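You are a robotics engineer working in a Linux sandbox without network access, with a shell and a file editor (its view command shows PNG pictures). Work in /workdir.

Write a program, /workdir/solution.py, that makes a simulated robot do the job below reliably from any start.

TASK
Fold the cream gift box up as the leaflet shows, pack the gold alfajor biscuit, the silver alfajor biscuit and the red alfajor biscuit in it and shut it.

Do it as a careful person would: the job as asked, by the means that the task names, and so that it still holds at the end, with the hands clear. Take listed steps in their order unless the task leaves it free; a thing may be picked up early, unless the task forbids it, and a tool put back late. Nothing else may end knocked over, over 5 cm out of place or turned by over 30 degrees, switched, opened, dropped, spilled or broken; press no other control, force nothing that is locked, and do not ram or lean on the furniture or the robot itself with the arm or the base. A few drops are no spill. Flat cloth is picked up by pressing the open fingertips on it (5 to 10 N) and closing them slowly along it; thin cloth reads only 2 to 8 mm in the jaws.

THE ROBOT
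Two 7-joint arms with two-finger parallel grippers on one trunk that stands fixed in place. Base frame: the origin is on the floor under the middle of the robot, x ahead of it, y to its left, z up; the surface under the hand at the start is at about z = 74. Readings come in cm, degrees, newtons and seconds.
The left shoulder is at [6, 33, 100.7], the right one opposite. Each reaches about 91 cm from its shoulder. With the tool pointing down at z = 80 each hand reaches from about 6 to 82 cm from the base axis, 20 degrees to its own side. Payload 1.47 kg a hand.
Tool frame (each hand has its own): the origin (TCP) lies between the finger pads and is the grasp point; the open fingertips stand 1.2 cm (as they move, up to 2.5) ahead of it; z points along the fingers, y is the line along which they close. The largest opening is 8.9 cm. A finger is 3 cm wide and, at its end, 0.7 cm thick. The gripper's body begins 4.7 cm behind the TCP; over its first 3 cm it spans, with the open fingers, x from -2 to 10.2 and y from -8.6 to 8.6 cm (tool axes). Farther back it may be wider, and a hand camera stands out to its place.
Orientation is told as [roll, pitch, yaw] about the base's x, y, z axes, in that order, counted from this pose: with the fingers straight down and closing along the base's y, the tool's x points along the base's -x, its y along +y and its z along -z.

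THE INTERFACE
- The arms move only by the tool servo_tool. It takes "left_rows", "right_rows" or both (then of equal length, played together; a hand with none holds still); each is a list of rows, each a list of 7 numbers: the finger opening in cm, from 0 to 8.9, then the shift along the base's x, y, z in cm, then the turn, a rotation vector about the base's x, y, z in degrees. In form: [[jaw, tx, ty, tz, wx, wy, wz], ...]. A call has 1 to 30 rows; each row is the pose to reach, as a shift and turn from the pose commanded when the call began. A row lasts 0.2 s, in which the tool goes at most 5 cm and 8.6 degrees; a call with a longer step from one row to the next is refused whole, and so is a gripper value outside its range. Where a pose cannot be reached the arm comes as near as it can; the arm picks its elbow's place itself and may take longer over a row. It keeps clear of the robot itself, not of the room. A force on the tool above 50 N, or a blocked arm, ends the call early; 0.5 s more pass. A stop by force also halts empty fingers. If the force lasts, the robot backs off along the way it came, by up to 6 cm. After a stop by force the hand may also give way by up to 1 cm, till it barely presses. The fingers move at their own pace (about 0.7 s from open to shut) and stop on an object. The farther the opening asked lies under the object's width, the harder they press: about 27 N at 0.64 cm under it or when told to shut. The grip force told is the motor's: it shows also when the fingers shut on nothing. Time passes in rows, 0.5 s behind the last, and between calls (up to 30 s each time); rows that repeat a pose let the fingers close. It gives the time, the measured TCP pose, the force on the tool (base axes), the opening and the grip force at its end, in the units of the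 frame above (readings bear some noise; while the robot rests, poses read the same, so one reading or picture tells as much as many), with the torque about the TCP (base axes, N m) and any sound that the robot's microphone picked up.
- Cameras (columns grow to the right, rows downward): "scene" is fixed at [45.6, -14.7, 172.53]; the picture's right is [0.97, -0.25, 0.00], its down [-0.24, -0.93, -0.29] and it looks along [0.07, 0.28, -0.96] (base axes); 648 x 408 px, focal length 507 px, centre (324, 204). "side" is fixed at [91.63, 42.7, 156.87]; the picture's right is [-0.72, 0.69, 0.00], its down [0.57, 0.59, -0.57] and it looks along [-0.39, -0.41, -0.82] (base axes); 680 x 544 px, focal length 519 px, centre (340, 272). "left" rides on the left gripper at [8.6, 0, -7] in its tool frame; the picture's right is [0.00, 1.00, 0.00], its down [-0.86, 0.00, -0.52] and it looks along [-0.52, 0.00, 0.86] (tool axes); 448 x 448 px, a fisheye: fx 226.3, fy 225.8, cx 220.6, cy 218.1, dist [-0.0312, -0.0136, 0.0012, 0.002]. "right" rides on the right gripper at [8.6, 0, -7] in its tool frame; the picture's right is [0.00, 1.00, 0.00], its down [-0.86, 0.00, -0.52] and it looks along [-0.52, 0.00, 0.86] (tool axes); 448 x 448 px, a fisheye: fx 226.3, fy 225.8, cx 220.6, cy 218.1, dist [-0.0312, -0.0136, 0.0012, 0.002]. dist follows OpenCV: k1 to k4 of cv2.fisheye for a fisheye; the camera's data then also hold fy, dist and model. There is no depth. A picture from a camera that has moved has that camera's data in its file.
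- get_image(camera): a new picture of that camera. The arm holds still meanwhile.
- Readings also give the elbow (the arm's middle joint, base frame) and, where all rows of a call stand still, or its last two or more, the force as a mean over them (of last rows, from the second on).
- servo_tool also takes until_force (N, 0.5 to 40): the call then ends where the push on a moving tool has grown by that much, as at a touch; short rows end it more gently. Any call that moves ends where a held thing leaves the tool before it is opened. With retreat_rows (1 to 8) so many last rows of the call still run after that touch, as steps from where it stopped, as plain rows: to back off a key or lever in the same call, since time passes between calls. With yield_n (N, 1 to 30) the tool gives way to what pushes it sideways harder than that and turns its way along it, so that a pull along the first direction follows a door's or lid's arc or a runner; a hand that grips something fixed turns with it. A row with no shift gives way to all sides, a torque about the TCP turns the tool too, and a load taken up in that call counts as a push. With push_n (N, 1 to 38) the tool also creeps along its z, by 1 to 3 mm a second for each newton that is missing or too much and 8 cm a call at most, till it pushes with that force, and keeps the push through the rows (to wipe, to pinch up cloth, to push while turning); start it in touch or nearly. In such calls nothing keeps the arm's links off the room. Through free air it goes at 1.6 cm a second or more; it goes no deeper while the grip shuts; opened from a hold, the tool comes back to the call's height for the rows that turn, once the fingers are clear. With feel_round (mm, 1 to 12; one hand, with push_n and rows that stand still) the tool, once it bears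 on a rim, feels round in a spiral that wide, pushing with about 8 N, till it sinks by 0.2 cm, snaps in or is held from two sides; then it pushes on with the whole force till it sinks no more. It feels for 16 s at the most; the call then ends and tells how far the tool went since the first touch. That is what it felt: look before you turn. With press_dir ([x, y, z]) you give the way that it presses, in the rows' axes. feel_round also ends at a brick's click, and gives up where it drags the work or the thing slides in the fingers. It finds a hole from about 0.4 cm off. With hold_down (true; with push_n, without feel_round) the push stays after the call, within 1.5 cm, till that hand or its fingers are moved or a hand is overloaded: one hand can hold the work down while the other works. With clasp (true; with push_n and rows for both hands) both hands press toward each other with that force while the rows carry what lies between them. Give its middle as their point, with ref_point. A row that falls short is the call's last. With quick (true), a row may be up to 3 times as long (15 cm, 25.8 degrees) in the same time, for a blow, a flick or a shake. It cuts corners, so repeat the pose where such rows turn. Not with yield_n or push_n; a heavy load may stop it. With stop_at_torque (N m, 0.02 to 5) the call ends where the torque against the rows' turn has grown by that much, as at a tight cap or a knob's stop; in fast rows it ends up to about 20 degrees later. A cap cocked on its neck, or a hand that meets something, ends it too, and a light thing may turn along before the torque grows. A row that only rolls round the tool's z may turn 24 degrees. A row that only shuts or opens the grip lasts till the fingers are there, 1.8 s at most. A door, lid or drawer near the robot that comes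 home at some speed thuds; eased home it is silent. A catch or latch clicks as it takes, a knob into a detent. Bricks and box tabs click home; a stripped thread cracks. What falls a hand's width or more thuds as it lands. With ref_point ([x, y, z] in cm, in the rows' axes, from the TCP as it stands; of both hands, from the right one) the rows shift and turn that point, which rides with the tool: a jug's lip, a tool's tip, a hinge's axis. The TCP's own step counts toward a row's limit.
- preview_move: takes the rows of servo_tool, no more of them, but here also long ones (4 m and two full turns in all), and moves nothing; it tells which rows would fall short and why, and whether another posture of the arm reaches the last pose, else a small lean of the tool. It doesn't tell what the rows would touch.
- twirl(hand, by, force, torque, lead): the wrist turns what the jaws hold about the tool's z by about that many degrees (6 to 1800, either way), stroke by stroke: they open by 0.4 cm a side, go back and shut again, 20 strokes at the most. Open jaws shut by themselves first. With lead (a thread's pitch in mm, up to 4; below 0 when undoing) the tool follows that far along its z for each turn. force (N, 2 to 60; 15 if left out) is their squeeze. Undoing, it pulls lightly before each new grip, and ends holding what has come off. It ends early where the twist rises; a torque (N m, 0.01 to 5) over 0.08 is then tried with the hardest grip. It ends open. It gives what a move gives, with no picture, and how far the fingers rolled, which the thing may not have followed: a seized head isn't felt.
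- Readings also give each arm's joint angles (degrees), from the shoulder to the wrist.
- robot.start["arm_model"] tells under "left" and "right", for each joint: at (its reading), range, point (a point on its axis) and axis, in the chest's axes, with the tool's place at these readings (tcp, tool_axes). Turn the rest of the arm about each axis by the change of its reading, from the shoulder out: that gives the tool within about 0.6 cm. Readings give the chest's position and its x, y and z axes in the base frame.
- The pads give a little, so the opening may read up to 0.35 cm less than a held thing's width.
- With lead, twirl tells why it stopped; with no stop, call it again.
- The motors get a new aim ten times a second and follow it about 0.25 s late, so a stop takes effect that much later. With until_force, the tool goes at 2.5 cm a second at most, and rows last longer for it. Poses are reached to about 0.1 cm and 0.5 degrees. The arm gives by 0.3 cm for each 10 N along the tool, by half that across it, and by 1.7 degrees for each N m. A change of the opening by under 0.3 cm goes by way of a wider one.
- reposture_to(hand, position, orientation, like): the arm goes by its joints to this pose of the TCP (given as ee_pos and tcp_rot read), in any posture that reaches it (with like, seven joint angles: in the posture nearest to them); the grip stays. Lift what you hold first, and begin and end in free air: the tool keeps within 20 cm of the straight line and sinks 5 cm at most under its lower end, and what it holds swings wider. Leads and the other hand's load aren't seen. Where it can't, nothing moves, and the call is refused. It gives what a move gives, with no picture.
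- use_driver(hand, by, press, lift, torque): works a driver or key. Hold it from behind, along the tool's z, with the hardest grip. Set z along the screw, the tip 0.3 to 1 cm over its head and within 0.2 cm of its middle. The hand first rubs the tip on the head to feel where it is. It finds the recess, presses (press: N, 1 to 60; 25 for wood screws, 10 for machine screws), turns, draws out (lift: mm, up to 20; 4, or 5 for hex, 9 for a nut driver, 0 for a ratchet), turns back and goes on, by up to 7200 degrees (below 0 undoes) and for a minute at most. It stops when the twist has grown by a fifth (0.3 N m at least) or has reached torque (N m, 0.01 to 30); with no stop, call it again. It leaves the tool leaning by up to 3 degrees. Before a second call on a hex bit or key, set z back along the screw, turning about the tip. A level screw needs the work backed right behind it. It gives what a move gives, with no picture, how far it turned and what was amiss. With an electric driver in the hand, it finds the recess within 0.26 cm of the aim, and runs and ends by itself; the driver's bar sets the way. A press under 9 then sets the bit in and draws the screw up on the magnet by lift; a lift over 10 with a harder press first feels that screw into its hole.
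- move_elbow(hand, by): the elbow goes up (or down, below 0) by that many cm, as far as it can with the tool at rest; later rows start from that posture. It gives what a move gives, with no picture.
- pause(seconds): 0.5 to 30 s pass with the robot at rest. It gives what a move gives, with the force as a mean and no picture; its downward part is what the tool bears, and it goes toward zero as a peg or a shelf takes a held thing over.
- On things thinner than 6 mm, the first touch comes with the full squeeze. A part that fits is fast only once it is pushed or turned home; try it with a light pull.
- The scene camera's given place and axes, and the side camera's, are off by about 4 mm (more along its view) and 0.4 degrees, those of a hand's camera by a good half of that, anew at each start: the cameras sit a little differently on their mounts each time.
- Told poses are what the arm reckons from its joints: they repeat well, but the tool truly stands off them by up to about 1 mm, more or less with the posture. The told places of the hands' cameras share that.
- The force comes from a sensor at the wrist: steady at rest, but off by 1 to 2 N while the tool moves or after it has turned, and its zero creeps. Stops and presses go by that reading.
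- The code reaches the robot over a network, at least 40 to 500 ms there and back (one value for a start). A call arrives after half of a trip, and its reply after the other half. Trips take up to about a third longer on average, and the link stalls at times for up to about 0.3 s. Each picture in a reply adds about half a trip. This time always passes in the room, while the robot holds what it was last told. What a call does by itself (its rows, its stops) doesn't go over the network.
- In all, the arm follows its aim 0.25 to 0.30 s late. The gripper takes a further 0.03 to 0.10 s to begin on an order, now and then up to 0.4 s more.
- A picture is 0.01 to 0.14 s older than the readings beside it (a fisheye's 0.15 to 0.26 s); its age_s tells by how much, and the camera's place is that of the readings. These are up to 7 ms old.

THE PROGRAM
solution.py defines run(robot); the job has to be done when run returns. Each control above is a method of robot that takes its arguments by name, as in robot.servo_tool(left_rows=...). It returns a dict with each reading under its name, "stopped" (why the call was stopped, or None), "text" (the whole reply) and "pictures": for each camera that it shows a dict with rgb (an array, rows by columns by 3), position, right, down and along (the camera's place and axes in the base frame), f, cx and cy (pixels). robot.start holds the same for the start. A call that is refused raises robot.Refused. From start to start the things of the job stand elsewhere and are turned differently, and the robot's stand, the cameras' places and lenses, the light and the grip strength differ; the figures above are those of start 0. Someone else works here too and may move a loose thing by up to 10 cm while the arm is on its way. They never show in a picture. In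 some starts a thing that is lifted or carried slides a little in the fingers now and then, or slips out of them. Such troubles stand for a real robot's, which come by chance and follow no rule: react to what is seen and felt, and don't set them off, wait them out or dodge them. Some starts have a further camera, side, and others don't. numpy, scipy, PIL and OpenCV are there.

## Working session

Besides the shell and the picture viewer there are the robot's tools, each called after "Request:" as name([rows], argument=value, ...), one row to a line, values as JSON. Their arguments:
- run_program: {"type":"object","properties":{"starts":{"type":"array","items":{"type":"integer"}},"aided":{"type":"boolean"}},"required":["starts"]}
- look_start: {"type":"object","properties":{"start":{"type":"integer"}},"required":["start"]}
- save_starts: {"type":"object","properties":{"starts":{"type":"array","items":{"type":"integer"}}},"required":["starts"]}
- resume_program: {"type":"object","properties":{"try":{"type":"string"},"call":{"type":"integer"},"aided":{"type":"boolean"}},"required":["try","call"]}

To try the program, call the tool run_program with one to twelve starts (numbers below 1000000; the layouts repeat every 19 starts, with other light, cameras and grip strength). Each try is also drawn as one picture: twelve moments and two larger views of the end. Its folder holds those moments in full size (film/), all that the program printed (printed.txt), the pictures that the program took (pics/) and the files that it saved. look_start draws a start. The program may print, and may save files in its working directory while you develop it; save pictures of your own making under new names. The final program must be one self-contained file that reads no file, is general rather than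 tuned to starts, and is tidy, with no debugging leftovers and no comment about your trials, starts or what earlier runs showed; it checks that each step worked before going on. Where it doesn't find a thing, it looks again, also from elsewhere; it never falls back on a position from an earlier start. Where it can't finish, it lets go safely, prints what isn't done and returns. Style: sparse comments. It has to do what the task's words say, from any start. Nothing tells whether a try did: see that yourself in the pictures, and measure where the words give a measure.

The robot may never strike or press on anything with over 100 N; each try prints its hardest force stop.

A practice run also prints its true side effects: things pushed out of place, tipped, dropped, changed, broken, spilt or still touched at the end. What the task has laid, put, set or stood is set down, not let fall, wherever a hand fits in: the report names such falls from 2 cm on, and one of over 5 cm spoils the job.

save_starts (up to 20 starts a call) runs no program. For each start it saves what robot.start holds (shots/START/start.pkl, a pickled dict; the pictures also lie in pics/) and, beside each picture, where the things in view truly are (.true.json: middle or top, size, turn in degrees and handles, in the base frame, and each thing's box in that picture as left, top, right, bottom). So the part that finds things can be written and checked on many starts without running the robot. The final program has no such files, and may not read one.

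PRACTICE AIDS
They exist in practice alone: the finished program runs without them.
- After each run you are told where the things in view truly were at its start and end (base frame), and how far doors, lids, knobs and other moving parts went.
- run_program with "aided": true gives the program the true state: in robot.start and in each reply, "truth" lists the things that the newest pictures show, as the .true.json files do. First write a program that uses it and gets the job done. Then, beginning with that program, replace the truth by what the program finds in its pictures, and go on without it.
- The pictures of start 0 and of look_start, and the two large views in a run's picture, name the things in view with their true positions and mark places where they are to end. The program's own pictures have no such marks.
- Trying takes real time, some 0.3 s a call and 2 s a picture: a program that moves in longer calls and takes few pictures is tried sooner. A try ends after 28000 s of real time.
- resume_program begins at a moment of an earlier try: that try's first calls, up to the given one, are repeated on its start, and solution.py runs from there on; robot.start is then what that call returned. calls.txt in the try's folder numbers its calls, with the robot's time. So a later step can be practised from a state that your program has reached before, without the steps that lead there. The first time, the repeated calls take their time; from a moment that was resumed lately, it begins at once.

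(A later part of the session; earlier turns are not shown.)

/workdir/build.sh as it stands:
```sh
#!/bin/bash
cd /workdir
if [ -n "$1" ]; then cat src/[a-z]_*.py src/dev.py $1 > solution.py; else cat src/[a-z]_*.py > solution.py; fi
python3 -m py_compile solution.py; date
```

```bash
cd /workdir && ./build.sh && wc -l solution.py && awk 'length>120' solution.py | wc -l && cat solution.py | sed -n 1,460p
```

```text
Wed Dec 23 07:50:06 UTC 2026
1321 solution.py
0
"""Folds the gift box as its leaflet shows, packs the three alfajores and shuts it."""
import contextlib
import itertools
import re

import cv2
import numpy as np
from scipy import ndimage, optimize
from scipy.spatial.transform import Rotation

HANDS = ("left", "right")
SIGN = {"left": 1, "right": -1}
OTHER = {"left": "right", "right": "left"}
TABLE = 74.0
CARD = 0.3
BACK = 5.65  # from the middle of the box's base to its front and back creases
SIDE = 10.15
MIDDLE = 4.3
RADIUS = 2.65  # of a biscuit
HOLD = 4.95  # an opening that holds a biscuit without crushing it
COLOURS = ("gold", "silver", "red")
FINGER = 0.7
OPEN = 8.9
STIFFNESS = 14.0  # N for each cm that a hand is sent into an obstacle
UP = np.array([0.0, 0.0, 1.0])
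POSTURE = [-88, 38, 110, 117, -35, 80, 35]


class Failed(Exception):
    """An attempt went wrong, and may be made again."""


class GaveUp(Exception):
    """No further attempt is likely to help."""


def vec(*values):
    return np.array(values, float)


def sin(a):
    return np.sin(np.radians(a))


def cos(a):
    return np.cos(np.radians(a))


def wrap(a, period=360.0):
    return (a + period / 2) % period - period / 2


def heading(a):
    return vec(cos(a), sin(a), 0)


def bearing(v):
    return np.degrees(np.arctan2(v[1], v[0]))


def turn(axis, angle):
    return Rotation.from_rotvec(np.asarray(axis, float) * angle, degrees=True).as_matrix()


def turn_between(a, b):
    return Rotation.from_matrix(b @ a.T).as_rotvec(degrees=True)


def shoulder(hand):
    return vec(6, 33 * SIGN[hand], TABLE)


def finger_length(jaw):
    """How far the fingertips stand ahead of the TCP; they swing on 5.5 cm links."""
    return np.sqrt(5.5 ** 2 - (jaw / 2 - 0.9) ** 2) - 2.95


class Pose:
    def __init__(self, pos, rot, jaw):
        self.pos, self.rot, self.jaw = np.array(pos, float), rot, float(np.clip(jaw, 0, OPEN))

    @classmethod
    def at_tip(cls, tip, rot, jaw):
        return cls(tip + rot @ UP * finger_length(jaw), rot, jaw)

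    @property
    def tip(self):
        return self.pos - self.rot @ UP * finger_length(self.jaw)

    def moved(self, by):
        return Pose(self.pos + by, self.rot, self.jaw)

    def with_jaw(self, jaw):
        return Pose(self.pos, self.rot, jaw)

    def at_height(self, height):
        return self.moved(UP * (TABLE + height - self.tip[2]))

    def above(self, height):
        return self.at_height(max(height, self.tip[2] - TABLE))

    def swung(self, pivot, rot):
        return Pose(pivot + rot @ (self.pos - pivot), rot @ self.rot, self.jaw)

    def drawn_back(self, by):
        return self.moved(self.rot @ UP * by)

    def toward(self, goal, t):
        rot = turn(turn_between(self.rot, goal.rot), t) @ self.rot
        return Pose(self.pos + (goal.pos - self.pos) * t, rot, self.jaw + (goal.jaw - self.jaw) * t)


def parked(hand):
    return Pose(vec(47, 29 * SIGN[hand], 99), turn(UP, 180), 0)


class Arms:
    """Absolute paths for the two hands on top of the robot's relative rows."""

    def __init__(self, robot):
        self.robot = robot
        self.reading = robot.pause(seconds=0.5)
        self.aim = {h: self.pose(h) for h in HANDS}
        self.zero = {h: np.zeros(3) for h in HANDS}
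        self.clicks = 0

    def note(self, reply):
        self.reading = reply
        self.clicks += sum(line.count("click") for line in reply["text"].splitlines() if line.startswith("heard"))
        return reply

    def pose(self, hand):
        r = self.reading
        rot = Rotation.from_euler("xyz", r[hand + "_tcp_rot"], degrees=True).as_matrix()
        return Pose(r[hand + "_ee_pos"], rot, r[hand + "_gripper_width"])

    def force(self, hand):
        return np.array(self.reading[hand + "_wrist_force"]) - self.zero[hand]

    def tare(self, *hands):
        for h in hands:
            self.zero[h] = np.array(self.reading[h + "_wrist_force"])

    def rows(self, hand, poses):
        start = self.aim[hand]
        return [[p.jaw, *(p.pos - start.pos).tolist(), *turn_between(start.rot, p.rot).tolist()] for p in poses]

    def subdivide(self, paths, step):
        dense, last = {h: [] for h in paths}, dict(self.aim)
        for i in range(max(map(len, paths.values()))):
            goal = {h: path[min(i, len(path) - 1)] for h, path in paths.items()}
            need = max(max(np.linalg.norm(g.pos - last[h].pos) / step,
                           np.linalg.norm(turn_between(last[h].rot, g.rot)) / 8.2) for h, g in goal.items())
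            n = max(1, int(np.ceil(need - 1e-6)))
            for h, g in goal.items():
                dense[h] += [last[h].toward(g, (j + 1) / n) for j in range(n)]
            last = goal
        return dense

    def move(self, paths, step=4.0, stop_on_loss=False, **options):
        """Plays a pose or a list of poses for each hand; returns why it ended early, if it did."""
        paths = {h: [p] if isinstance(p, Pose) else list(p) for h, p in paths.items()}
        while all(paths.values()):
            dense = self.subdivide(paths, step)
            rows = {h + "_rows": self.rows(h, d[:30]) for h, d in dense.items()}
            reply = self.note(self.robot.servo_tool(**rows, **options))
            why, done = reply["stopped"], 30
            if why:
                row = re.search(r"stopped in row (\d+)", reply["text"])
                done = int(row.group(1)) if row else 30
            short = "hand out of reach" in reply["text"]
            self.aim = wanted = {**self.aim, **{h: d[:done][-1] for h, d in dense.items()}}
            if why or short:
                self.aim = {h: self.pose(h).with_jaw(wanted[h].jaw) for h in HANDS}
            if short:
                return "out of reach"
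            if why and "left the tool" not in reply["text"]:
                return why
            if why and stop_on_loss:
                return "lost"
            paths = {h: d[done:] for h, d in dense.items()}
            if why:  # a stop also lets off a hand that was pressing
                paths = {h: paths.get(h) or [wanted[h]] for h in HANDS}
        return None

    def go(self, paths, step=4.0):
        why = self.move(paths, step)
        if why:
            raise Failed("a move ended early (%s)" % why)

    def wait(self, seconds):
        self.note(self.robot.pause(seconds=seconds))

    def rest(self):
        """Lets the free hands settle, and takes out any error that early stops have left in their aims."""
        self.wait(0.5)
        for h in HANDS:
            pose, aim = self.pose(h), self.aim[h]
            if np.linalg.norm(pose.pos - aim.pos) > 0.22 or np.linalg.norm(turn_between(pose.rot, aim.rot)) > 1:
                self.aim[h] = pose.with_jaw(aim.jaw)

    def grip(self, hand, jaw):
        self.go({hand: [self.aim[hand].with_jaw(jaw)] * 3})
        return self.pose(hand).jaw

    def settle(self, goals):
        """Makes up for what loaded arms give."""
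        for _ in range(2):
            self.go({h: self.aim[h].moved(np.clip(g.pos - self.pose(h).pos, -0.5, 0.5)) for h, g in goals.items()}, 0.5)

    def travel(self, goals, height):
        """Up to a clear height, across, and down to each hand's goal."""
        self.go({h: [self.aim[h].above(height)] * 2 + [g.above(height)] * 2 + [g] for h, g in goals.items()})

    def take_posture(self):
        """Sets the elbows outward, where every joint has room; they drift as the hands move about."""
        self.move({h: self.aim[h].above(20) for h in HANDS})
        for h in HANDS:
            for x, y, z in ((48, 26, 102), (45, 32, 106), (52, 22, 108)):
                try:
                    self.note(self.robot.reposture_to(hand=h, position=[x, y * SIGN[h], z], orientation=[0, 0, 180],
                                                      like=POSTURE))
                except self.robot.Refused:
                    continue
                self.aim[h] = Pose(vec(x, y * SIGN[h], z), turn(UP, 180), self.aim[h].jaw)
                break
            else:
                raise Failed("the %s arm found no working posture" % h)
        self.rest()

    def press(self, hand, direction, newtons, limit):
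        """Advances along direction until the hand pushes that hard; False if it met nothing."""
        start = self.aim[hand].pos
        for _ in range(6):
            force = self.force(hand)
            missing = newtons + force @ direction
            if abs(missing) < max(1.2, 0.15 * newtons):
                return True
            room = limit - (self.aim[hand].pos - start) @ direction
            if room < 0.01 and missing > 0:
                break
            self.go({hand: self.aim[hand].moved(direction * min(0.8 * missing / STIFFNESS, room))}, 0.5)
        return -self.force(hand) @ direction > 0.6 * newtons

    def bear_down(self, hand, newtons, touch=0.5):
        self.tare(hand)
        # A loaded arm creeps away from its shoulder, so the push is aimed a little toward it.
        inward = (shoulder(hand) - self.aim[hand].pos) * (1, 1, 0)
        down = -UP + 0.2 * inward / np.linalg.norm(inward)
        start = self.aim[hand].at_height(touch)
        self.go({hand: [start, start.moved(down * 0.8 * newtons / STIFFNESS)]}, 0.5)
        if not self.press(hand, -UP, newtons, 1.8):
            raise Failed("found nothing to hold down")

    def let_go(self):
        """Opens the fingers a little and draws both hands up and apart."""
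        self.move({h: [self.aim[h].with_jaw(self.pose(h).jaw + 1.5)] * 3 for h in HANDS})
        self.move({h: self.aim[h].drawn_back(6).moved(UP * 2) for h in HANDS}, 1.5)
        if self.move({h: [self.aim[h].above(20), parked(h)] for h in HANDS}):  # a stretched arm cannot rise straight
            self.move({h: [self.aim[h].toward(parked(h), 0.4).above(14), parked(h)] for h in HANDS}, 2)


def mirrored(half):
    return half + [(x, -y) for x, y in reversed(half)]


def blank():
    """Each panel of the flat blank: its parent, a point on its crease, its way outward and its outline."""
    panels = {
        "base": (None, (BACK, 0), 180, mirrored([(-BACK, SIDE), (BACK, SIDE)])),
        "front wall": ("base", (-BACK, 0), 180, mirrored([(-9.95, SIDE), (-BACK, SIDE)])),
        "wall top": ("front wall", (-9.95, 0), 180, mirrored([(-10.64, 9.7), (-9.95, 9.7)])),
        "inner wall": ("wall top", (-10.64, 0), 180, mirrored([(-14.8, 9.7), (-10.64, 9.7)])),
        "back wall": ("base", (BACK, 0), 0, mirrored([(BACK, SIDE), (9.95, SIDE)])),
        "lid": ("back wall", (9.95, 0), 0, mirrored([(9.95, 9.7), (20.25, 9.7)])),
        "flap": ("lid", (20.25, 0), 0, mirrored([(20.25, 9.25), (23.7, 8.15)])),
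    }
    for side, s in SIGN.items():
        for name, parent, (x, y), outward, outline in (
                ("side", "base", (0, SIDE), 90, [(-5.3, SIDE), (-5.3, 14.5), (5.3, 14.5), (5.3, SIDE)]),
                ("front ear", side + " side", (-5.3, 12), 180,
                 [(-10.9, 10.4), (-10.9, 13.2), (-9.0, 14.3), (-5.3, 14.3), (-5.3, 10.4)]),
                ("back ear", side + " side", (5.3, 12), 0,
                 [(5.3, 10.4), (5.3, 14.3), (8.5, 14.3), (10.35, 13.2), (10.35, 10.4)]),
                ("wing", "lid", (16.2, 9.7), 90,
                 [(10.5, 9.7), (11.4, 11.5), (12.7, 12.7), (14.3, 13.25), (18.2, 13.25), (19.5, 9.7)])):
            panels[side + " " + name] = (parent, (x, y * s), outward * s, [(u, v * s) for u, v in outline])
    return panels


def dotted(outline):
    corners = np.array(outline, float)
    return np.vstack([np.linspace(a, b, int(np.linalg.norm(b - a) / 0.7) + 1, endpoint=False)
                      for a, b in zip(corners, np.roll(corners, -1, 0))])


PANELS = blank()
RIMS = {name: np.stack([np.insert(dotted(p[3]), 2, z, 1) for z in (0, CARD / 2, CARD)]) for name, p in PANELS.items()}
PLACE = ("x", "y", "angle")


class Box(dict):
    """Where the box lies and how far each crease is folded. Its own x runs from the base to the lid.

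    "tipped" is a fold of the back wall that has left the lid on the table and raised the tray instead.
    """

    def __missing__(self, name):
        return 0.0

    def changed(self, names, values):
        return Box({**self, **dict(zip(names, values))})

    def point(self, x, y, z=0.0):
        return vec(self["x"], self["y"], TABLE) + turn(UP, self["angle"]) @ vec(x, y, z)

    @property
    def middle(self):
        """The middle of the whole blank, about which it is turned."""
        return self.point(MIDDLE, 0)

    def placed(self, middle, angle):
        return self.changed(PLACE, (*(middle - heading(angle) * MIDDLE)[:2], angle))

    def rims(self):
        """Each panel's outline in the robot's frame, at its two faces and between them."""
        frames, rims = {None: (turn(UP, self["angle"]), self.point(0, 0))}, []
        for name, (parent, pivot, outward, _) in PANELS.items():
            rot, shift = frames[parent]
            angle = self[name] + self["tipped"] * (name in ("base", "back wall"))
            if angle:
                fold, pivot = turn(heading(outward - 90), angle), vec(*pivot, CARD / 2)
                rot, shift = rot @ fold, shift + rot @ (pivot - fold @ pivot)
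            frames[name] = rot, shift
            rims.append(RIMS[name] @ rot.T + shift)
        return rims

    def local(self, point):
        return ((point - self.point(0, 0)) @ turn(UP, self["angle"]))[..., :2]

    def holds(self, point):
        return (abs(self.local(point)) < (BACK, SIDE)).all(-1)


def warmth(rgb):
    return (rgb[..., 0] - rgb[..., 2]) / (rgb[..., 0] + rgb[..., 2] + 10)


def tone(rgb):
    """0 on the blue table and 1 on the card, in a colour-balanced picture."""
    return (warmth(rgb) + 0.19) / 0.33


def sample(image, pixels):
    pixels = np.float32(pixels)
    return cv2.remap(image, pixels[..., 0], pixels[..., 1], cv2.INTER_LINEAR)


def grid(low, high, cell, height):
    x, y = np.meshgrid(np.arange(low[0], high[0], cell), np.arange(low[1], high[1], cell), indexing="ij")
    return np.stack([x, y, np.full_like(x, TABLE + height)], -1)


def paint(shape, outlines):
    mask = np.zeros(shape, np.uint8)
    for outline in outlines:
        cv2.fillPoly(mask, [np.int32(np.clip(outline, -5000, 5000) * 16)], 1, shift=4)
    return mask


class View:
    """One picture from a hand's camera, with the gripper masked out."""

    def __init__(self, picture, jaw, camera):
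        self.lens, self.camera = picture, camera
        self.position = vec(*picture["position"])
        self.axes = np.array([picture[k] for k in ("right", "down", "along")], float)
        rgb = cv2.GaussianBlur(np.float32(picture["rgb"]), (0, 0), 0.8)
        centre = vec(picture["cx"], picture["cy"])
        half = vec((7 * jaw, 14), (18 + 11 * jaw, 14), (48 + 12 * jaw, 80), (160 + 6 * jaw, 118), (250, 250),
                   (0, 250), (0, 118), (7 * jaw, 118)) * picture["f"] / 226
        hidden = paint(rgb.shape[:2], [centre + half, centre + half * (-1, 1)])
        rows, columns = np.indices(rgb.shape[:2])
        self.valid = np.float32((np.hypot(columns - centre[0], rows - centre[1]) < picture["f"]) & (hidden == 0))
        if camera.gains is None:
            lit = rgb[(self.valid > 0) & (rgb.sum(2) > 120)]
            table = np.median(lit[warmth(lit) < np.percentile(warmth(lit), 10) + 0.07], 0)
            camera.gains = vec(0.67, 0.85, 1.0) / table * table[1] / 0.85
        self.rgb = np.float32(rgb * camera.gains)
        self.tone = tone(self.rgb)
        self.card = np.clip(4 * (self.tone - 0.6), -1, 1) * self.valid

    def project(self, points, error=None):
        error = self.camera.error if error is None else error
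        local = (points - self.position) @ (turn(error[3:], 1) @ self.axes).T - error[:3]
        radius = np.hypot(local[..., 0], local[..., 1]) + 1e-9
        angle = np.arctan2(radius, local[..., 2])
        bent = angle * (1 + sum(k * np.minimum(angle, 1.3) ** (2 * i + 2) for i, k in enumerate(self.lens["dist"])))
        return (local[..., :2] * (bent / radius)[..., None] * vec(self.lens["f"], self.lens["fy"])
                + vec(self.lens["cx"], self.lens["cy"]))

    def outlines(self, rims):
        return np.split(self.project(np.hstack(rims)), np.cumsum([r.shape[1] for r in rims])[:-1], 1)

    def keep_to(self, border):
        """Only what hides the table can be told to be card."""
        self.card *= paint(self.card.shape, [self.project(border)])

    def overlap(self, rims):
        mask = paint(self.card.shape, [layer for outline in self.outlines(rims) for layer in outline[::2]])
        return float(self.card[mask > 0].sum())

    def edges(self, rims, reach):
        """Pairs points on the model's silhouette with the nearest step from card to table in the picture."""
        outlines = self.outlines(rims)
        mask = paint(np.multiply(self.card.shape, 4), [layer * 4 for outline in outlines for layer in outline])
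        mask = cv2.morphologyEx(mask, cv2.MORPH_CLOSE, np.ones((7, 7), np.uint8))
        pixels = np.hstack(outlines).reshape(-1, 2)
        normals = np.hstack([np.roll(o, 1, 1) - np.roll(o, -1, 1) for o in outlines]).reshape(-1, 2)[:, ::-1] * (1, -1)
        normals /= np.linalg.norm(normals, axis=1, keepdims=True) + 1e-9
        ahead, behind = sample(mask, 4 * (pixels + vec(0.6, -0.6)[:, None, None] * normals)).astype(int)
        index = np.flatnonzero(ahead != behind)
        if len(index) == 0:
            return index, pixels[index], normals[index], np.zeros(0), 0
        pixels, normals = pixels[index], (normals * (behind - ahead)[:, None])[index]
        steps = np.arange(-reach - 3, reach + 3.1, 0.25)
        lines = pixels[:, None] + steps[:, None] * normals[:, None]
        tones, valid = np.minimum(sample(self.tone, lines), 1.1), sample(self.valid, lines) > 0.99
        level = ndimage.gaussian_filter1d(sample(self.rgb[..., 0] - 0.95 * self.rgb[..., 2], lines), 2, axis=1)
        step = ((tones[:, :-24] > 0.7) & (tones[:, 24:] < 0.5) & valid[:, :-24] & valid[:, 24:]
                & (level[:, 11:-13] > 0) & (level[:, 13:-11] <= 0))
        nearest = np.argmin(np.where(step, abs(steps[12:-12]), 99), 1)
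        found, offsets = step.any(1), steps[12:-12][nearest] - 0.7  # the card's colour bleeds outward
        expected = int((abs(sample(self.card, lines[:, -4:])).min(1) > 0).sum())
        return index[found], (pixels + offsets[:, None] * normals)[found], normals[found], offsets[found], expected


class Camera:
    """What is learnt about a camera: its colour cast and how it sits on its mount (cm and degrees)."""

    def __init__(self):
        self.gains, self.error = None, np.zeros(6)


def search(box, views, names):
    """Shifts and folds the model, in ever finer steps, until it covers the card best; also gives that score."""
    def score(b):
        rims = b.rims()
        return sum(v.overlap(rims) for v in views) - 0.5 * sum(abs(b[n] - box[n]) for n in names)

    best, top = box, score(box)
    for size in (3, 1.5, 0.7, 0.3):
        for _ in range(8):
            before = top
            for name in names:
                for way in (size, -size):
                    other = best.changed([name], [best[name] + way * {"x": 1, "y": 1, "angle": 3}.get(name, 8)])
                    value = score(other) if name in PLACE or -5 <= other[name] <= 125 else top
                    if value > top:
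                        best, top = other, value
```

```bash
cd /workdir && sed -n 460,900p solution.py
```

```text
                        best, top = other, value
            if top == before:
                break
    return best, top


def refine(box, views, names, cameras=()):
    """Fits the model's edges, and the mounts of the given cameras. Also returns the share of edges that agree."""
    first = np.array([box[n] for n in names] + [0.0] * 6 * len(cameras))
    spread = np.array([3.0 if n in PLACE else 10.0 for n in names] + [0.22] * 6 * len(cameras))
    for reach in (8, 4, 3):
        matches = [v.edges(box.rims(), reach) for v in views]

        def residuals(values):
            points = np.hstack(box.changed(names, values).rims()).reshape(-1, 3)
            errors = dict(zip(cameras, values[len(names):].reshape(-1, 6)))
            gaps = np.hstack([((v.project(points[index], errors.get(v.camera)) - seen) * normals).sum(1)
                              for v, (index, seen, normals, _, _) in zip(views, matches)])
            return np.hstack([0.5 * np.sign(gaps) * np.sqrt(np.log1p(gaps ** 2)), (values - first) / spread])

        values = optimize.least_squares(residuals, np.hstack([[box[n] for n in names], *(c.error for c in cameras)]),
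                                        x_scale=spread, max_nfev=12).x
        box = box.changed(names, values)
        for camera, error in zip(cameras, values[len(names):].reshape(-1, 6)):
            camera.error = error
    matches = [v.edges(box.rims(), 3) for v in views]
    return box, sum((abs(m[3]) < 2).sum() for m in matches) / max(150, sum(m[4] for m in matches))


def ring(cell, inner, outer, sector=None):
    n = int(outer / cell) + 1
    x, y = np.mgrid[-n:n + 1, -n:n + 1] * cell
    kernel = np.clip(np.minimum(outer - np.hypot(x, y), np.hypot(x, y) - inner) / cell + 0.5, 0, 1)
    if sector is not None:
        kernel *= abs(wrap(np.degrees(np.arctan2(y, x)) - sector)) < 35
    return np.float32(kernel / kernel.sum())


def biscuit_score(view, colour, points, cell):
    """How much each point looks like the middle of the biscuit in foil of that colour; 1 at best."""
    def mean(image, *band):
        return cv2.filter2D(np.float32(image), -1, ring(cell, *band))

    def all_round(image, *band):
        sectors = np.sort([mean(image, *band, a) for a in range(0, 360, 45)], 0)
        return (sectors[0] + sectors.mean(0)) / 2

    pixels = view.project(points)
    rgb = sample(view.rgb, pixels)
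    r, g, b = np.moveaxis(rgb, -1, 0)
    if colour == "silver":
        foil = np.clip((tone(rgb) - 0.25) / 0.25, 0, 1)
        score = 2 * all_round(foil, 1.9, 2.4) - 1 - mean(foil, -1, 1.5)
    else:
        foil = np.clip((tone(rgb) - 1.35) / 0.4, 0, 1)
        yellow = np.clip(((g - b) / (abs(r - b) + 5) - 0.25) / 0.2, 0, 1)
        score = all_round(foil * (yellow if colour == "gold" else 1 - yellow), 1.7, 2.6) - mean(foil, 2.7, 3.6)
    return score * (mean(sample(view.valid, pixels), -1, 3.0) > 0.98)


class Table:
    """A map of the table top from above: where it ends, and what stands on it."""

    CELL = 0.5

    def __init__(self, views):
        self.points = grid((15, -70), (115, 70), self.CELL, CARD / 2)
        self.blue = np.zeros(self.points.shape[:2], bool)
        for view in views:
            pixels = view.project(self.points)
            self.blue |= (sample(view.tone, pixels) < 0.35) & (sample(view.valid, pixels) > 0.99)
        labels, count = ndimage.label(ndimage.binary_opening(self.blue, iterations=3))
        sizes = np.bincount(labels.ravel()) * (np.arange(count + 1) > 0)
        if sizes.max() * self.CELL ** 2 < 500:
            raise Failed("the table is not in sight")
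        cells = np.argwhere(sizes[labels] > 0.25 * sizes.max())
        hull = cv2.convexHull(np.int32(cells))[:, 0]
        self.top = paint(self.blue.shape, [hull[:, ::-1]]) > 0
        self.border = np.insert(dotted(self.points[hull[:, 0], hull[:, 1], :2]), 2, TABLE, 1)
        self.edge = self.points[..., 0][self.top & (abs(self.points[..., 1]) < 10)].min()
        self.inset = ndimage.distance_transform_edt(self.top) * self.CELL
        self.room = np.full(self.blue.shape, 99.0)

    def cells(self, points):
        return (np.asarray(points)[..., :2] - self.points[0, 0, :2]) / self.CELL

    def at(self, field, points):
        return ndimage.map_coordinates(field, np.moveaxis(np.atleast_2d(self.cells(points)), -1, 0), order=1,
                                       mode="nearest")

    def distance_to(self, box):
        covered = paint(self.blue.shape, [self.cells(rim[1])[:, ::-1] for rim in box.rims()])
        return ndimage.distance_transform_edt(covered == 0) * self.CELL

    def find_blank(self):
        evidence = np.float32(np.where(self.blue, -1, 1) * self.top)
        best = (-np.inf, None)
        for angle in range(-180, 180, 4):
            shape = paint((121, 121), [rim[1, :, 1::-1] / self.CELL + 60 for rim in Box(angle=angle).rims()])
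            template = 3.0 * shape - 2.0 * ndimage.binary_dilation(shape, iterations=3)
            score = cv2.filter2D(evidence, -1, np.float32(template), borderType=cv2.BORDER_CONSTANT)
            if score.max() > best[0]:
                x, y, _ = self.points.reshape(-1, 3)[score.argmax()]
                best = (score.max(), Box(x=x, y=y, angle=angle))
        return best[1]

    def mark_obstacles(self, box, biscuits):
        other = ~self.blue & (self.top | (self.points[..., 0] > self.edge + 10)) & (self.distance_to(box) > 1)
        for place in biscuits:
            other &= np.linalg.norm((self.points - place)[..., :2], axis=-1) > RADIUS + 1.2
        self.room = ndimage.distance_transform_edt(~ndimage.binary_opening(other, iterations=3)) * self.CELL


def viewpoint(target, offset, yaw=180):
    """The hand's pose that puts its camera at target + offset, with the target in view above the fingers."""
    rot = turn(UP, yaw)
    axis = np.cross(rot @ vec(sin(13), 0, -cos(13)), -offset / np.linalg.norm(offset))
    size = np.linalg.norm(axis) + 1e-9
    rot = turn(axis / size, np.degrees(np.arcsin(size))) @ rot
    return Pose(target + offset - rot @ vec(-8.6, 0, 7), rot, 0)


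class Eyes:
    def __init__(self, arms):
        self.arms, self.cameras = arms, {h: Camera() for h in HANDS}
        self.uncalibrated = list(self.cameras.values())
        self.table, self.box, self.biscuits, self.views = None, None, {}, []

    def view(self, hand):
        picture = self.arms.robot.get_image(camera=hand)["pictures"][hand]
        view = View(picture, self.arms.pose(hand).jaw, self.cameras[hand])
        if self.table:
            view.keep_to(self.table.border)
        return view

    def pair(self, target, offset, apart=0, twist=0):
        """A view from each hand; the right one mirrors the left one about the target."""
        with contextlib.suppress(Failed):  # a view from short of the pose serves as well
            self.arms.travel({h: viewpoint(target + vec(0, apart * s, 0), vec(*offset) * (1, s, 1), 180 + twist * s)
                              for h, s in SIGN.items()}, 16)
        self.arms.rest()
        return [self.view(h) for h in HANDS]

    def survey(self):
        """Maps the table and finds the flat blank and the biscuits on it."""
        views = []
        for x, apart in ((50, 24), (42, 32), (60, 18)):
            views += self.pair(vec(x, 0, TABLE), (0, 0, 36), apart)
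            views += self.pair(vec(80, 0, TABLE), (-22, 0, 40), apart)
            self.table = Table(views)
            for view in views:
                view.keep_to(self.table.border)
            box, _ = search(self.table.find_blank(), views[-4:], PLACE)
            self.box, agreement = refine(box, views[-4:], PLACE, self.uncalibrated)
            if self.find_biscuits(views) == set(COLOURS) and agreement > 0.5:
                self.table.mark_obstacles(self.box, self.biscuits.values())
                return
        raise GaveUp("the blank and the three biscuits were not all found")

    def look(self, *shapes, offset=(0, 16, 31)):
        """Finds the box again, in its last shape or near one of the given ones, and measures their creases."""
        names = PLACE + tuple(dict.fromkeys(itertools.chain(*shapes)))
        for shift in ((0, 0, 0), (-8, 4, 5), (2, 6, 2)):
            self.views = self.pair(self.box.middle, np.add(offset, shift))
            box, _ = max((search(Box({**self.box, **shape}), self.views, names) for shape in shapes + ({},)),
                         key=lambda found: found[1])
            box, agreement = refine(box, self.views, names, self.uncalibrated)
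            if agreement > 0.6:
                self.box = box
                return box
        raise GaveUp("the box is not in sight, or not in the shape it should have")

    def check_box(self):
        """Fails if the hands, from where they are, see the bare table where the box should be."""
        inset = []
        for rim in self.box.rims():
            inward = rim[1].mean(0) - rim[1]
            inset.append(rim[1] + inward / np.maximum(1, np.linalg.norm(inward, axis=1, keepdims=True) / 1.2))
        card = np.hstack([sample(v.card, v.project(np.vstack(inset)[None])) for v in map(self.view, HANDS)])
        if (card < -0.99).sum() > 0.03 * max(100, (card != 0).sum()):
            raise Failed("the box is no longer where it was")

    def calibrate(self):
        """Learns how the cameras sit from views of the flat blank with the hands turned in several ways."""
        middle = self.box.middle
        views = self.views + self.pair(middle, (-4, 21, 27), twist=100) + self.pair(middle, (4, 13, 25), twist=-35)
        self.box, _ = refine(self.box, views, PLACE, self.uncalibrated)
        self.uncalibrated = []

    def find_biscuit(self, colour, views, near=None, least=0.4):
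        points = grid((25, -60), (105, 60), 1 / 3, 1.4) if near is None else grid(near - 16, near + 16, 1 / 3, 1.4)
        # The table seen through a notch of the blank looks much like the silver biscuit's blue label.
        doubt = 0.3 * (self.table.at(self.table.distance_to(self.box), points) < 1.8) * ~self.box.holds(points)
        doubt += self.table.at(self.table.inset, points) < 1
        scores = [(biscuit_score(v, colour, points, 1 / 3) - doubt)[10:-10, 10:-10] for v in views]
        seen = [(v, points[10:-10, 10:-10].reshape(-1, 3)[s.argmax()]) for v, s in zip(views, scores)
                if s.max() > max(least, 0.75 * np.max(scores))]
        if not seen:
            return None
        view, place = min(seen, key=lambda pair: np.linalg.norm(pair[0].position - pair[1]))
        points = grid(place - 6, place + 6, 0.1, 1.8 if colour == "silver" else 1.0)
        score = biscuit_score(view, colour, points, 0.1)[35:-35, 35:-35]
        place = points[35:-35, 35:-35][score > score.max() - 0.06].mean(0)
        self.biscuits[colour] = vec(*place[:2], TABLE)
        return self.biscuits[colour]

    def find_biscuits(self, views):
        return {c for c in COLOURS if self.find_biscuit(c, views, self.biscuits.get(c)) is not None}

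    def hunt(self, colour, views):
        """Looks all over the table for a biscuit that is not where it should be."""
        for x, offset, apart, least in ((56, (0, 0, 36), 22, 0.6), (78, (-20, 0, 40), 26, 0.6),
                                        (44, (0, 0, 34), 34, 0.5), (self.box["x"], (0, 14, 30), 0, 0.35)):
            views += self.pair(vec(x, 0, TABLE), offset, apart)
            if self.find_biscuit(colour, views, least=least) is not None:
                return
        raise GaveUp("the %s biscuit was not found" % colour)


class Crease:
    """A level fold line: u runs outward from it along the table and z up from the table."""

    def __init__(self, box, x, y, outward):
        outward += box["angle"]
        self.origin, self.out = box.point(x, y), heading(outward)
        self.along = np.cross(UP, self.out)
        self.yaw = 180 + wrap(outward - 90, 180)
        self.hand = "left" if self.out[1] > 0 else "right"

    def point(self, u, z):
        return self.origin + self.out * u + UP * z

    def pose(self, u, z, lean, jaw=0.0, edge=0.0):
        """The hand leans outward; the point of its tips that lies edge cm outward of their middle is at u, z."""
        tilt = turn(self.along, lean)
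        return Pose.at_tip(self.point(u, z) - tilt @ self.out * edge, tilt @ turn(UP, self.yaw), jaw)

    def pad(self, u, z, lean, jaw=3.0):
        return self.pose(u, z, lean, jaw, jaw / 2)

    def span(self, inner, outer):
        """One fingertip at each of two points."""
        return self.pad(*outer, -bearing(outer - inner), np.linalg.norm(outer - inner))

    def pad_at(self, pose):
        across = pose.rot[:, 1] * np.sign(pose.rot[:, 1] @ self.out)
        d = pose.tip + across * pose.jaw / 2 - self.origin
        return vec(d @ self.out, d[2])


def chain(*links, off=CARD / 2):
    """u, z at the end of panels given as (length, fold), and off cm to the outside of the last one."""
    point, angle = vec(0, CARD / 2), 0
    for length, fold in links:
        angle += fold
        point = point + length * vec(cos(angle), sin(angle))
    return point + off * vec(sin(angle), -cos(angle))


class Folder:
    """The single folds. The crease that is worked on runs away from the robot, with a hand on either side."""

    def __init__(self, arms, eyes):
        self.arms, self.eyes = arms, eyes

    def crease(self, panel):
        _, pivot, outward, _ = PANELS[panel]
        return Crease(self.eyes.box, *pivot, outward)

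    def approach(self, goals, height):
        self.arms.take_posture()
        for poses in ({h: goal.above(height) for h, goal in goals.items()}, goals):
            self.arms.travel(poses, height)
            self.arms.rest()
            self.eyes.check_box()

    def hold(self, crease, u, newtons, ready, lean=24):
        holder = OTHER[crease.hand]
        self.approach({holder: crease.pose(u, 1.5, -lean), crease.hand: ready}, 14)
        self.arms.bear_down(holder, newtons, CARD + FINGER * sin(lean))

    def lift_edge(self, crease, length, squeeze, angle, ease_down=False):
        """Lifts a flat panel by friction on its edge and lets it go again; False if it slipped off."""
        arms, hand = self.arms, crease.hand
        arms.go({hand: crease.pad(length + 1.0, 1.0, 7)})
        arms.tare(hand)
        arms.go({hand: crease.pad(length + 1.0, -0.15, 7)}, 0.4)
        if not arms.press(hand, -UP, 3.5, 0.8):
            raise Failed("found no table beside the card")
        arms.go({hand: arms.aim[hand].moved(-crease.out * (0.9 + squeeze / 11))}, 0.4)
        if not arms.press(hand, -crease.out, squeeze, 1.2):
            raise Failed("found no edge to lift")
        u, z = crease.pad_at(arms.pose(hand))
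        crease.origin = crease.point(u - length, 0)
        radius = crease.pad_at(arms.aim[hand])[0]
        arms.go({hand: [crease.pad(radius * cos(a), z + radius * sin(a), 7) for a in np.linspace(0, angle, 8)]}, 0.6)
        arms.wait(2)
        held = arms.force(hand) @ crease.out > 0.3 * squeeze
        if ease_down and held:
            arms.go({hand: crease.pad(radius + 0.1, 0.8, 7)}, 0.3)
        u, z = crease.pad_at(arms.pose(hand))
        arms.go({hand: [crease.pad(u, z, 7), crease.pad(length + 1.0, z + 0.3, 7)]}, 0.6)
        return held

    def pry(self, crease, length, squeeze, angle):
        """Gives a flat panel a set, so that a finger fits under it.

        A long panel is first lifted a little and eased down, which leaves its edge higher on the finger.
        """
        for newtons in squeeze * vec(1, 1.2, 0.85, 1.1):
            if length > 5:
                self.lift_edge(crease, length, newtons, 11, ease_down=True)
            if self.lift_edge(crease, length, newtons, angle):
                return
        raise Failed("the edge kept slipping off the finger")

    def slip_under(self, crease, length):
        self.arms.go({crease.hand: [crease.pad(length + 1.0, 0.9, 20), crease.pad(length + 0.8, 0.15, 20)]}, 0.8)
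        return crease.pad(length - 0.3, 0.15, 20)

    def fold_up(self, panel, length, peak, hold_at, hold_n=20, squeeze=10):
        """Folds a panel up from the table, and past its place, since the card springs back by two fifths."""
        arms, crease = self.arms, self.crease(panel)
        self.hold(crease, hold_at, hold_n, crease.pad(length + 1, 1, 7), 26)
        if self.eyes.box[panel] < 20:
            self.pry(crease, length, squeeze, 39)
        path = [self.slip_under(crease, length)]
        for a in np.arange(10, peak + 1, 10):
            lean, bite = np.interp(a, [70, 140], [20, 28]), np.interp(a, [40, 90], [0.5, 0.9])
            on_edge = chain((length, a)) - bite * vec(sin(lean), cos(lean)) - vec(0.25, 0)
            path.append(crease.pad(*(on_edge if a < 70 else chain((length - bite, a + 3))), lean))
        arms.go({crease.hand: path}, 0.7)
        arms.wait(8)
        back = [crease.pad(*chain((length - 0.6, a)), 25) for a in np.linspace(peak, peak / 2, 5)]
        arms.go({crease.hand: back + [back[-1].at_height(6.5)]}, 1.5)
        return crease

    def wing(self, side, peak):
        crease = self.crease(side + " wing")
        if self.eyes.box[side + " wing"] < 65:
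            crease = self.fold_up(side + " wing", 3.55, 150, -9)
        else:
            self.hold(crease, -9, 20, crease.pose(3, 6, 25))

        def finger(a, gap=0.0):
            return crease.pose(*chain((2.65, a), off=0.15 + gap), 25, 0, FINGER * np.clip((a - 155) / 15, -1, 1))

        self.arms.travel({side: finger(70, 1.2)}, 6)
        self.arms.go({side: [finger(a) for a in np.linspace(75, peak, 10)] + [finger(peak, -0.4)]}, 0.7)
        self.arms.wait(4)
        self.arms.go({side: [finger(a, 0.2) for a in np.linspace(peak, 90, 6)] + [finger(90, 1).at_height(7)]}, 1.2)

    def ears(self, side, ends):
        """Swings the ears at the ends of a raised side into the box."""
        arms, crease = self.arms, self.crease(side + " side")
        self.hold(crease, -11, 18, crease.pose(3, 7, 0), 26)
        for end in ends:
            away = heading(self.eyes.box["angle"]) * (1 if end == "back" else -1)

            def finger(a, gap=0.0):
                # Pushing low down keeps the side from tipping inward, which would dig the ear's corner in.
                lean, z = np.interp(a, [50, 110], [20, 0]), np.interp(a, [50, 110], [1.0, 1.6])
                ear, normal = away * cos(a) - crease.out * sin(a), away * sin(a) + crease.out * cos(a)
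                corner = away * 1.5 * np.clip(a / 30, 0, 1) + crease.out * FINGER * np.clip((90 - a) / 15, -1, 1)
                tip = crease.point(0.2, z) + away * 5.3 + ear * 3.4 + normal * (0.15 + gap) + corner
                return Pose.at_tip(tip, crease.pose(0, 0, lean).rot, 0)

            arms.travel({side: finger(0, 2.5)}, 6)
            arms.go({side: [finger(a) for a in range(0, 151, 15)]}, 1.2)
            arms.wait(3)
            arms.go({side: [finger(a) for a in (125, 100, 80)] + [finger(80).at_height(6)]}, 2)

    def raise_front(self):
        """Raises the front wall and breaks the crease at its top; the other hand goes on holding the base."""
        arms, crease, length = self.arms, self.crease("front wall"), 9.15
        hand = crease.hand
        self.hold(crease, -8.3, 20, crease.pad(length + 1, 1, 7), 46)
        if self.eyes.box["front wall"] < 16:
            self.pry(crease, length, 6.5, 44)
        path = [self.slip_under(crease, length)]
        for a in range(10, 91, 10):
            lean, bite = np.interp(a, [60, 90], [20, 0]), np.interp(a, [40, 80], [0.5, 2.86])
            on_edge = chain((length, a)) - bite * vec(sin(lean), cos(lean)) - vec(0.25 * (a < 70), 0)
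            path.append(crease.pad(*on_edge, lean))
        arms.go({hand: path}, 1)
        arms.go({hand: crease.pad(0.15, 4.7, 0)}, 0.5)
        arms.wait(3)

        def pinch(wall, top):
            return crease.pose(*chain((4.3, wall), (0.24, top), off=0), 90 - wall - top)

        arms.go({hand: [pinch(90, 0)] * 4}, 0.4)
        if not 0.1 < arms.pose(hand).jaw < 0.7:
            raise Failed("the front wall is not between the fingers")
        arms.go({hand: [pinch(*folds) for folds in ((65, 30), (45, 55), (25, 78), (15, 90))]}, 0.4)
        arms.wait(7)
        arms.go({hand: [pinch(30, 75), pinch(50, 50)]}, 0.5)
        arms.grip(hand, 4.8)
        return crease

    def roll_in(self, crease, sprung):
        """One fingertip rolls the inner wall over the ears while the other finger backs the front wall."""
        def tip(wall, top, inner, gap=0.0):
            gap += max(0, FINGER * sin(145 - wall - top - inner))
            return chain((4.3, wall), (0.69, top), (3.0, inner), off=0.15 + gap)

        def backed(*folds):
            return crease.span(tip(90, *folds), vec(0.15, 1.45))

        def firmly(pose):
            return pose.moved(-UP * 0.6).with_jaw(pose.jaw - 0.3)

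        if sprung:  # a roll that has sprung open is stood up first
            path = [crease.pad(u, 2.5, 42, 7.2) for u in (4.5, 0.3)]
            path += [backed(50, 10, 0.7), backed(60, 30), backed(72, 48), backed(80, 62), firmly(backed(82, 76))]
        else:
            path = [crease.pose(*tip(*folds), 35, 4.8, -2.4)
                    for folds in ((35, 45, 0, 1), (52, 52, 0), (68, 60, 3), (80, 72, 5), (87, 86, 8))]
            path += [backed(95, 15), firmly(backed(95, 40)), firmly(backed(93, 65))]
        self.arms.travel({crease.hand: path[0]}, 10)
        for pose in path[1:]:
            self.arms.go({crease.hand: pose}, 0.3)

    def squeeze_wall(self, crease):
        """Rocks the fingers as they close, which walks the inner wall's tabs over the floor to their slots."""
        arms, hand = self.arms, crease.hand
        arms.go({hand: crease.pose(-0.9, 1.1, -6, 2.1)}, 0.3)
        arms.aim[hand] = arms.aim[hand].with_jaw(0)
        for _ in range(8):
            u = 0.75 - arms.pose(hand).jaw / 2
            arms.go({hand: [crease.pose(u, 1.2, lean) for lean in (-6, -6, -3, 0, 3, 6)]}, 0.3)
            if arms.pose(hand).jaw < 1.22:
                break
        arms.go({hand: [crease.pose(-0.35, 1.0, -3)] * 3}, 0.3)
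        arms.wait(4)
        arms.go({hand: [crease.pose(-0.35, 1.0, 0, 0.9), crease.pose(-0.35, 0.6, 0, 0.9)]}, 0.2)
        arms.grip(hand, 4)

    def seat_tabs(self, crease):
        arms, hand = self.arms, crease.hand
        for along in (0, -5.5, 5.5):
```

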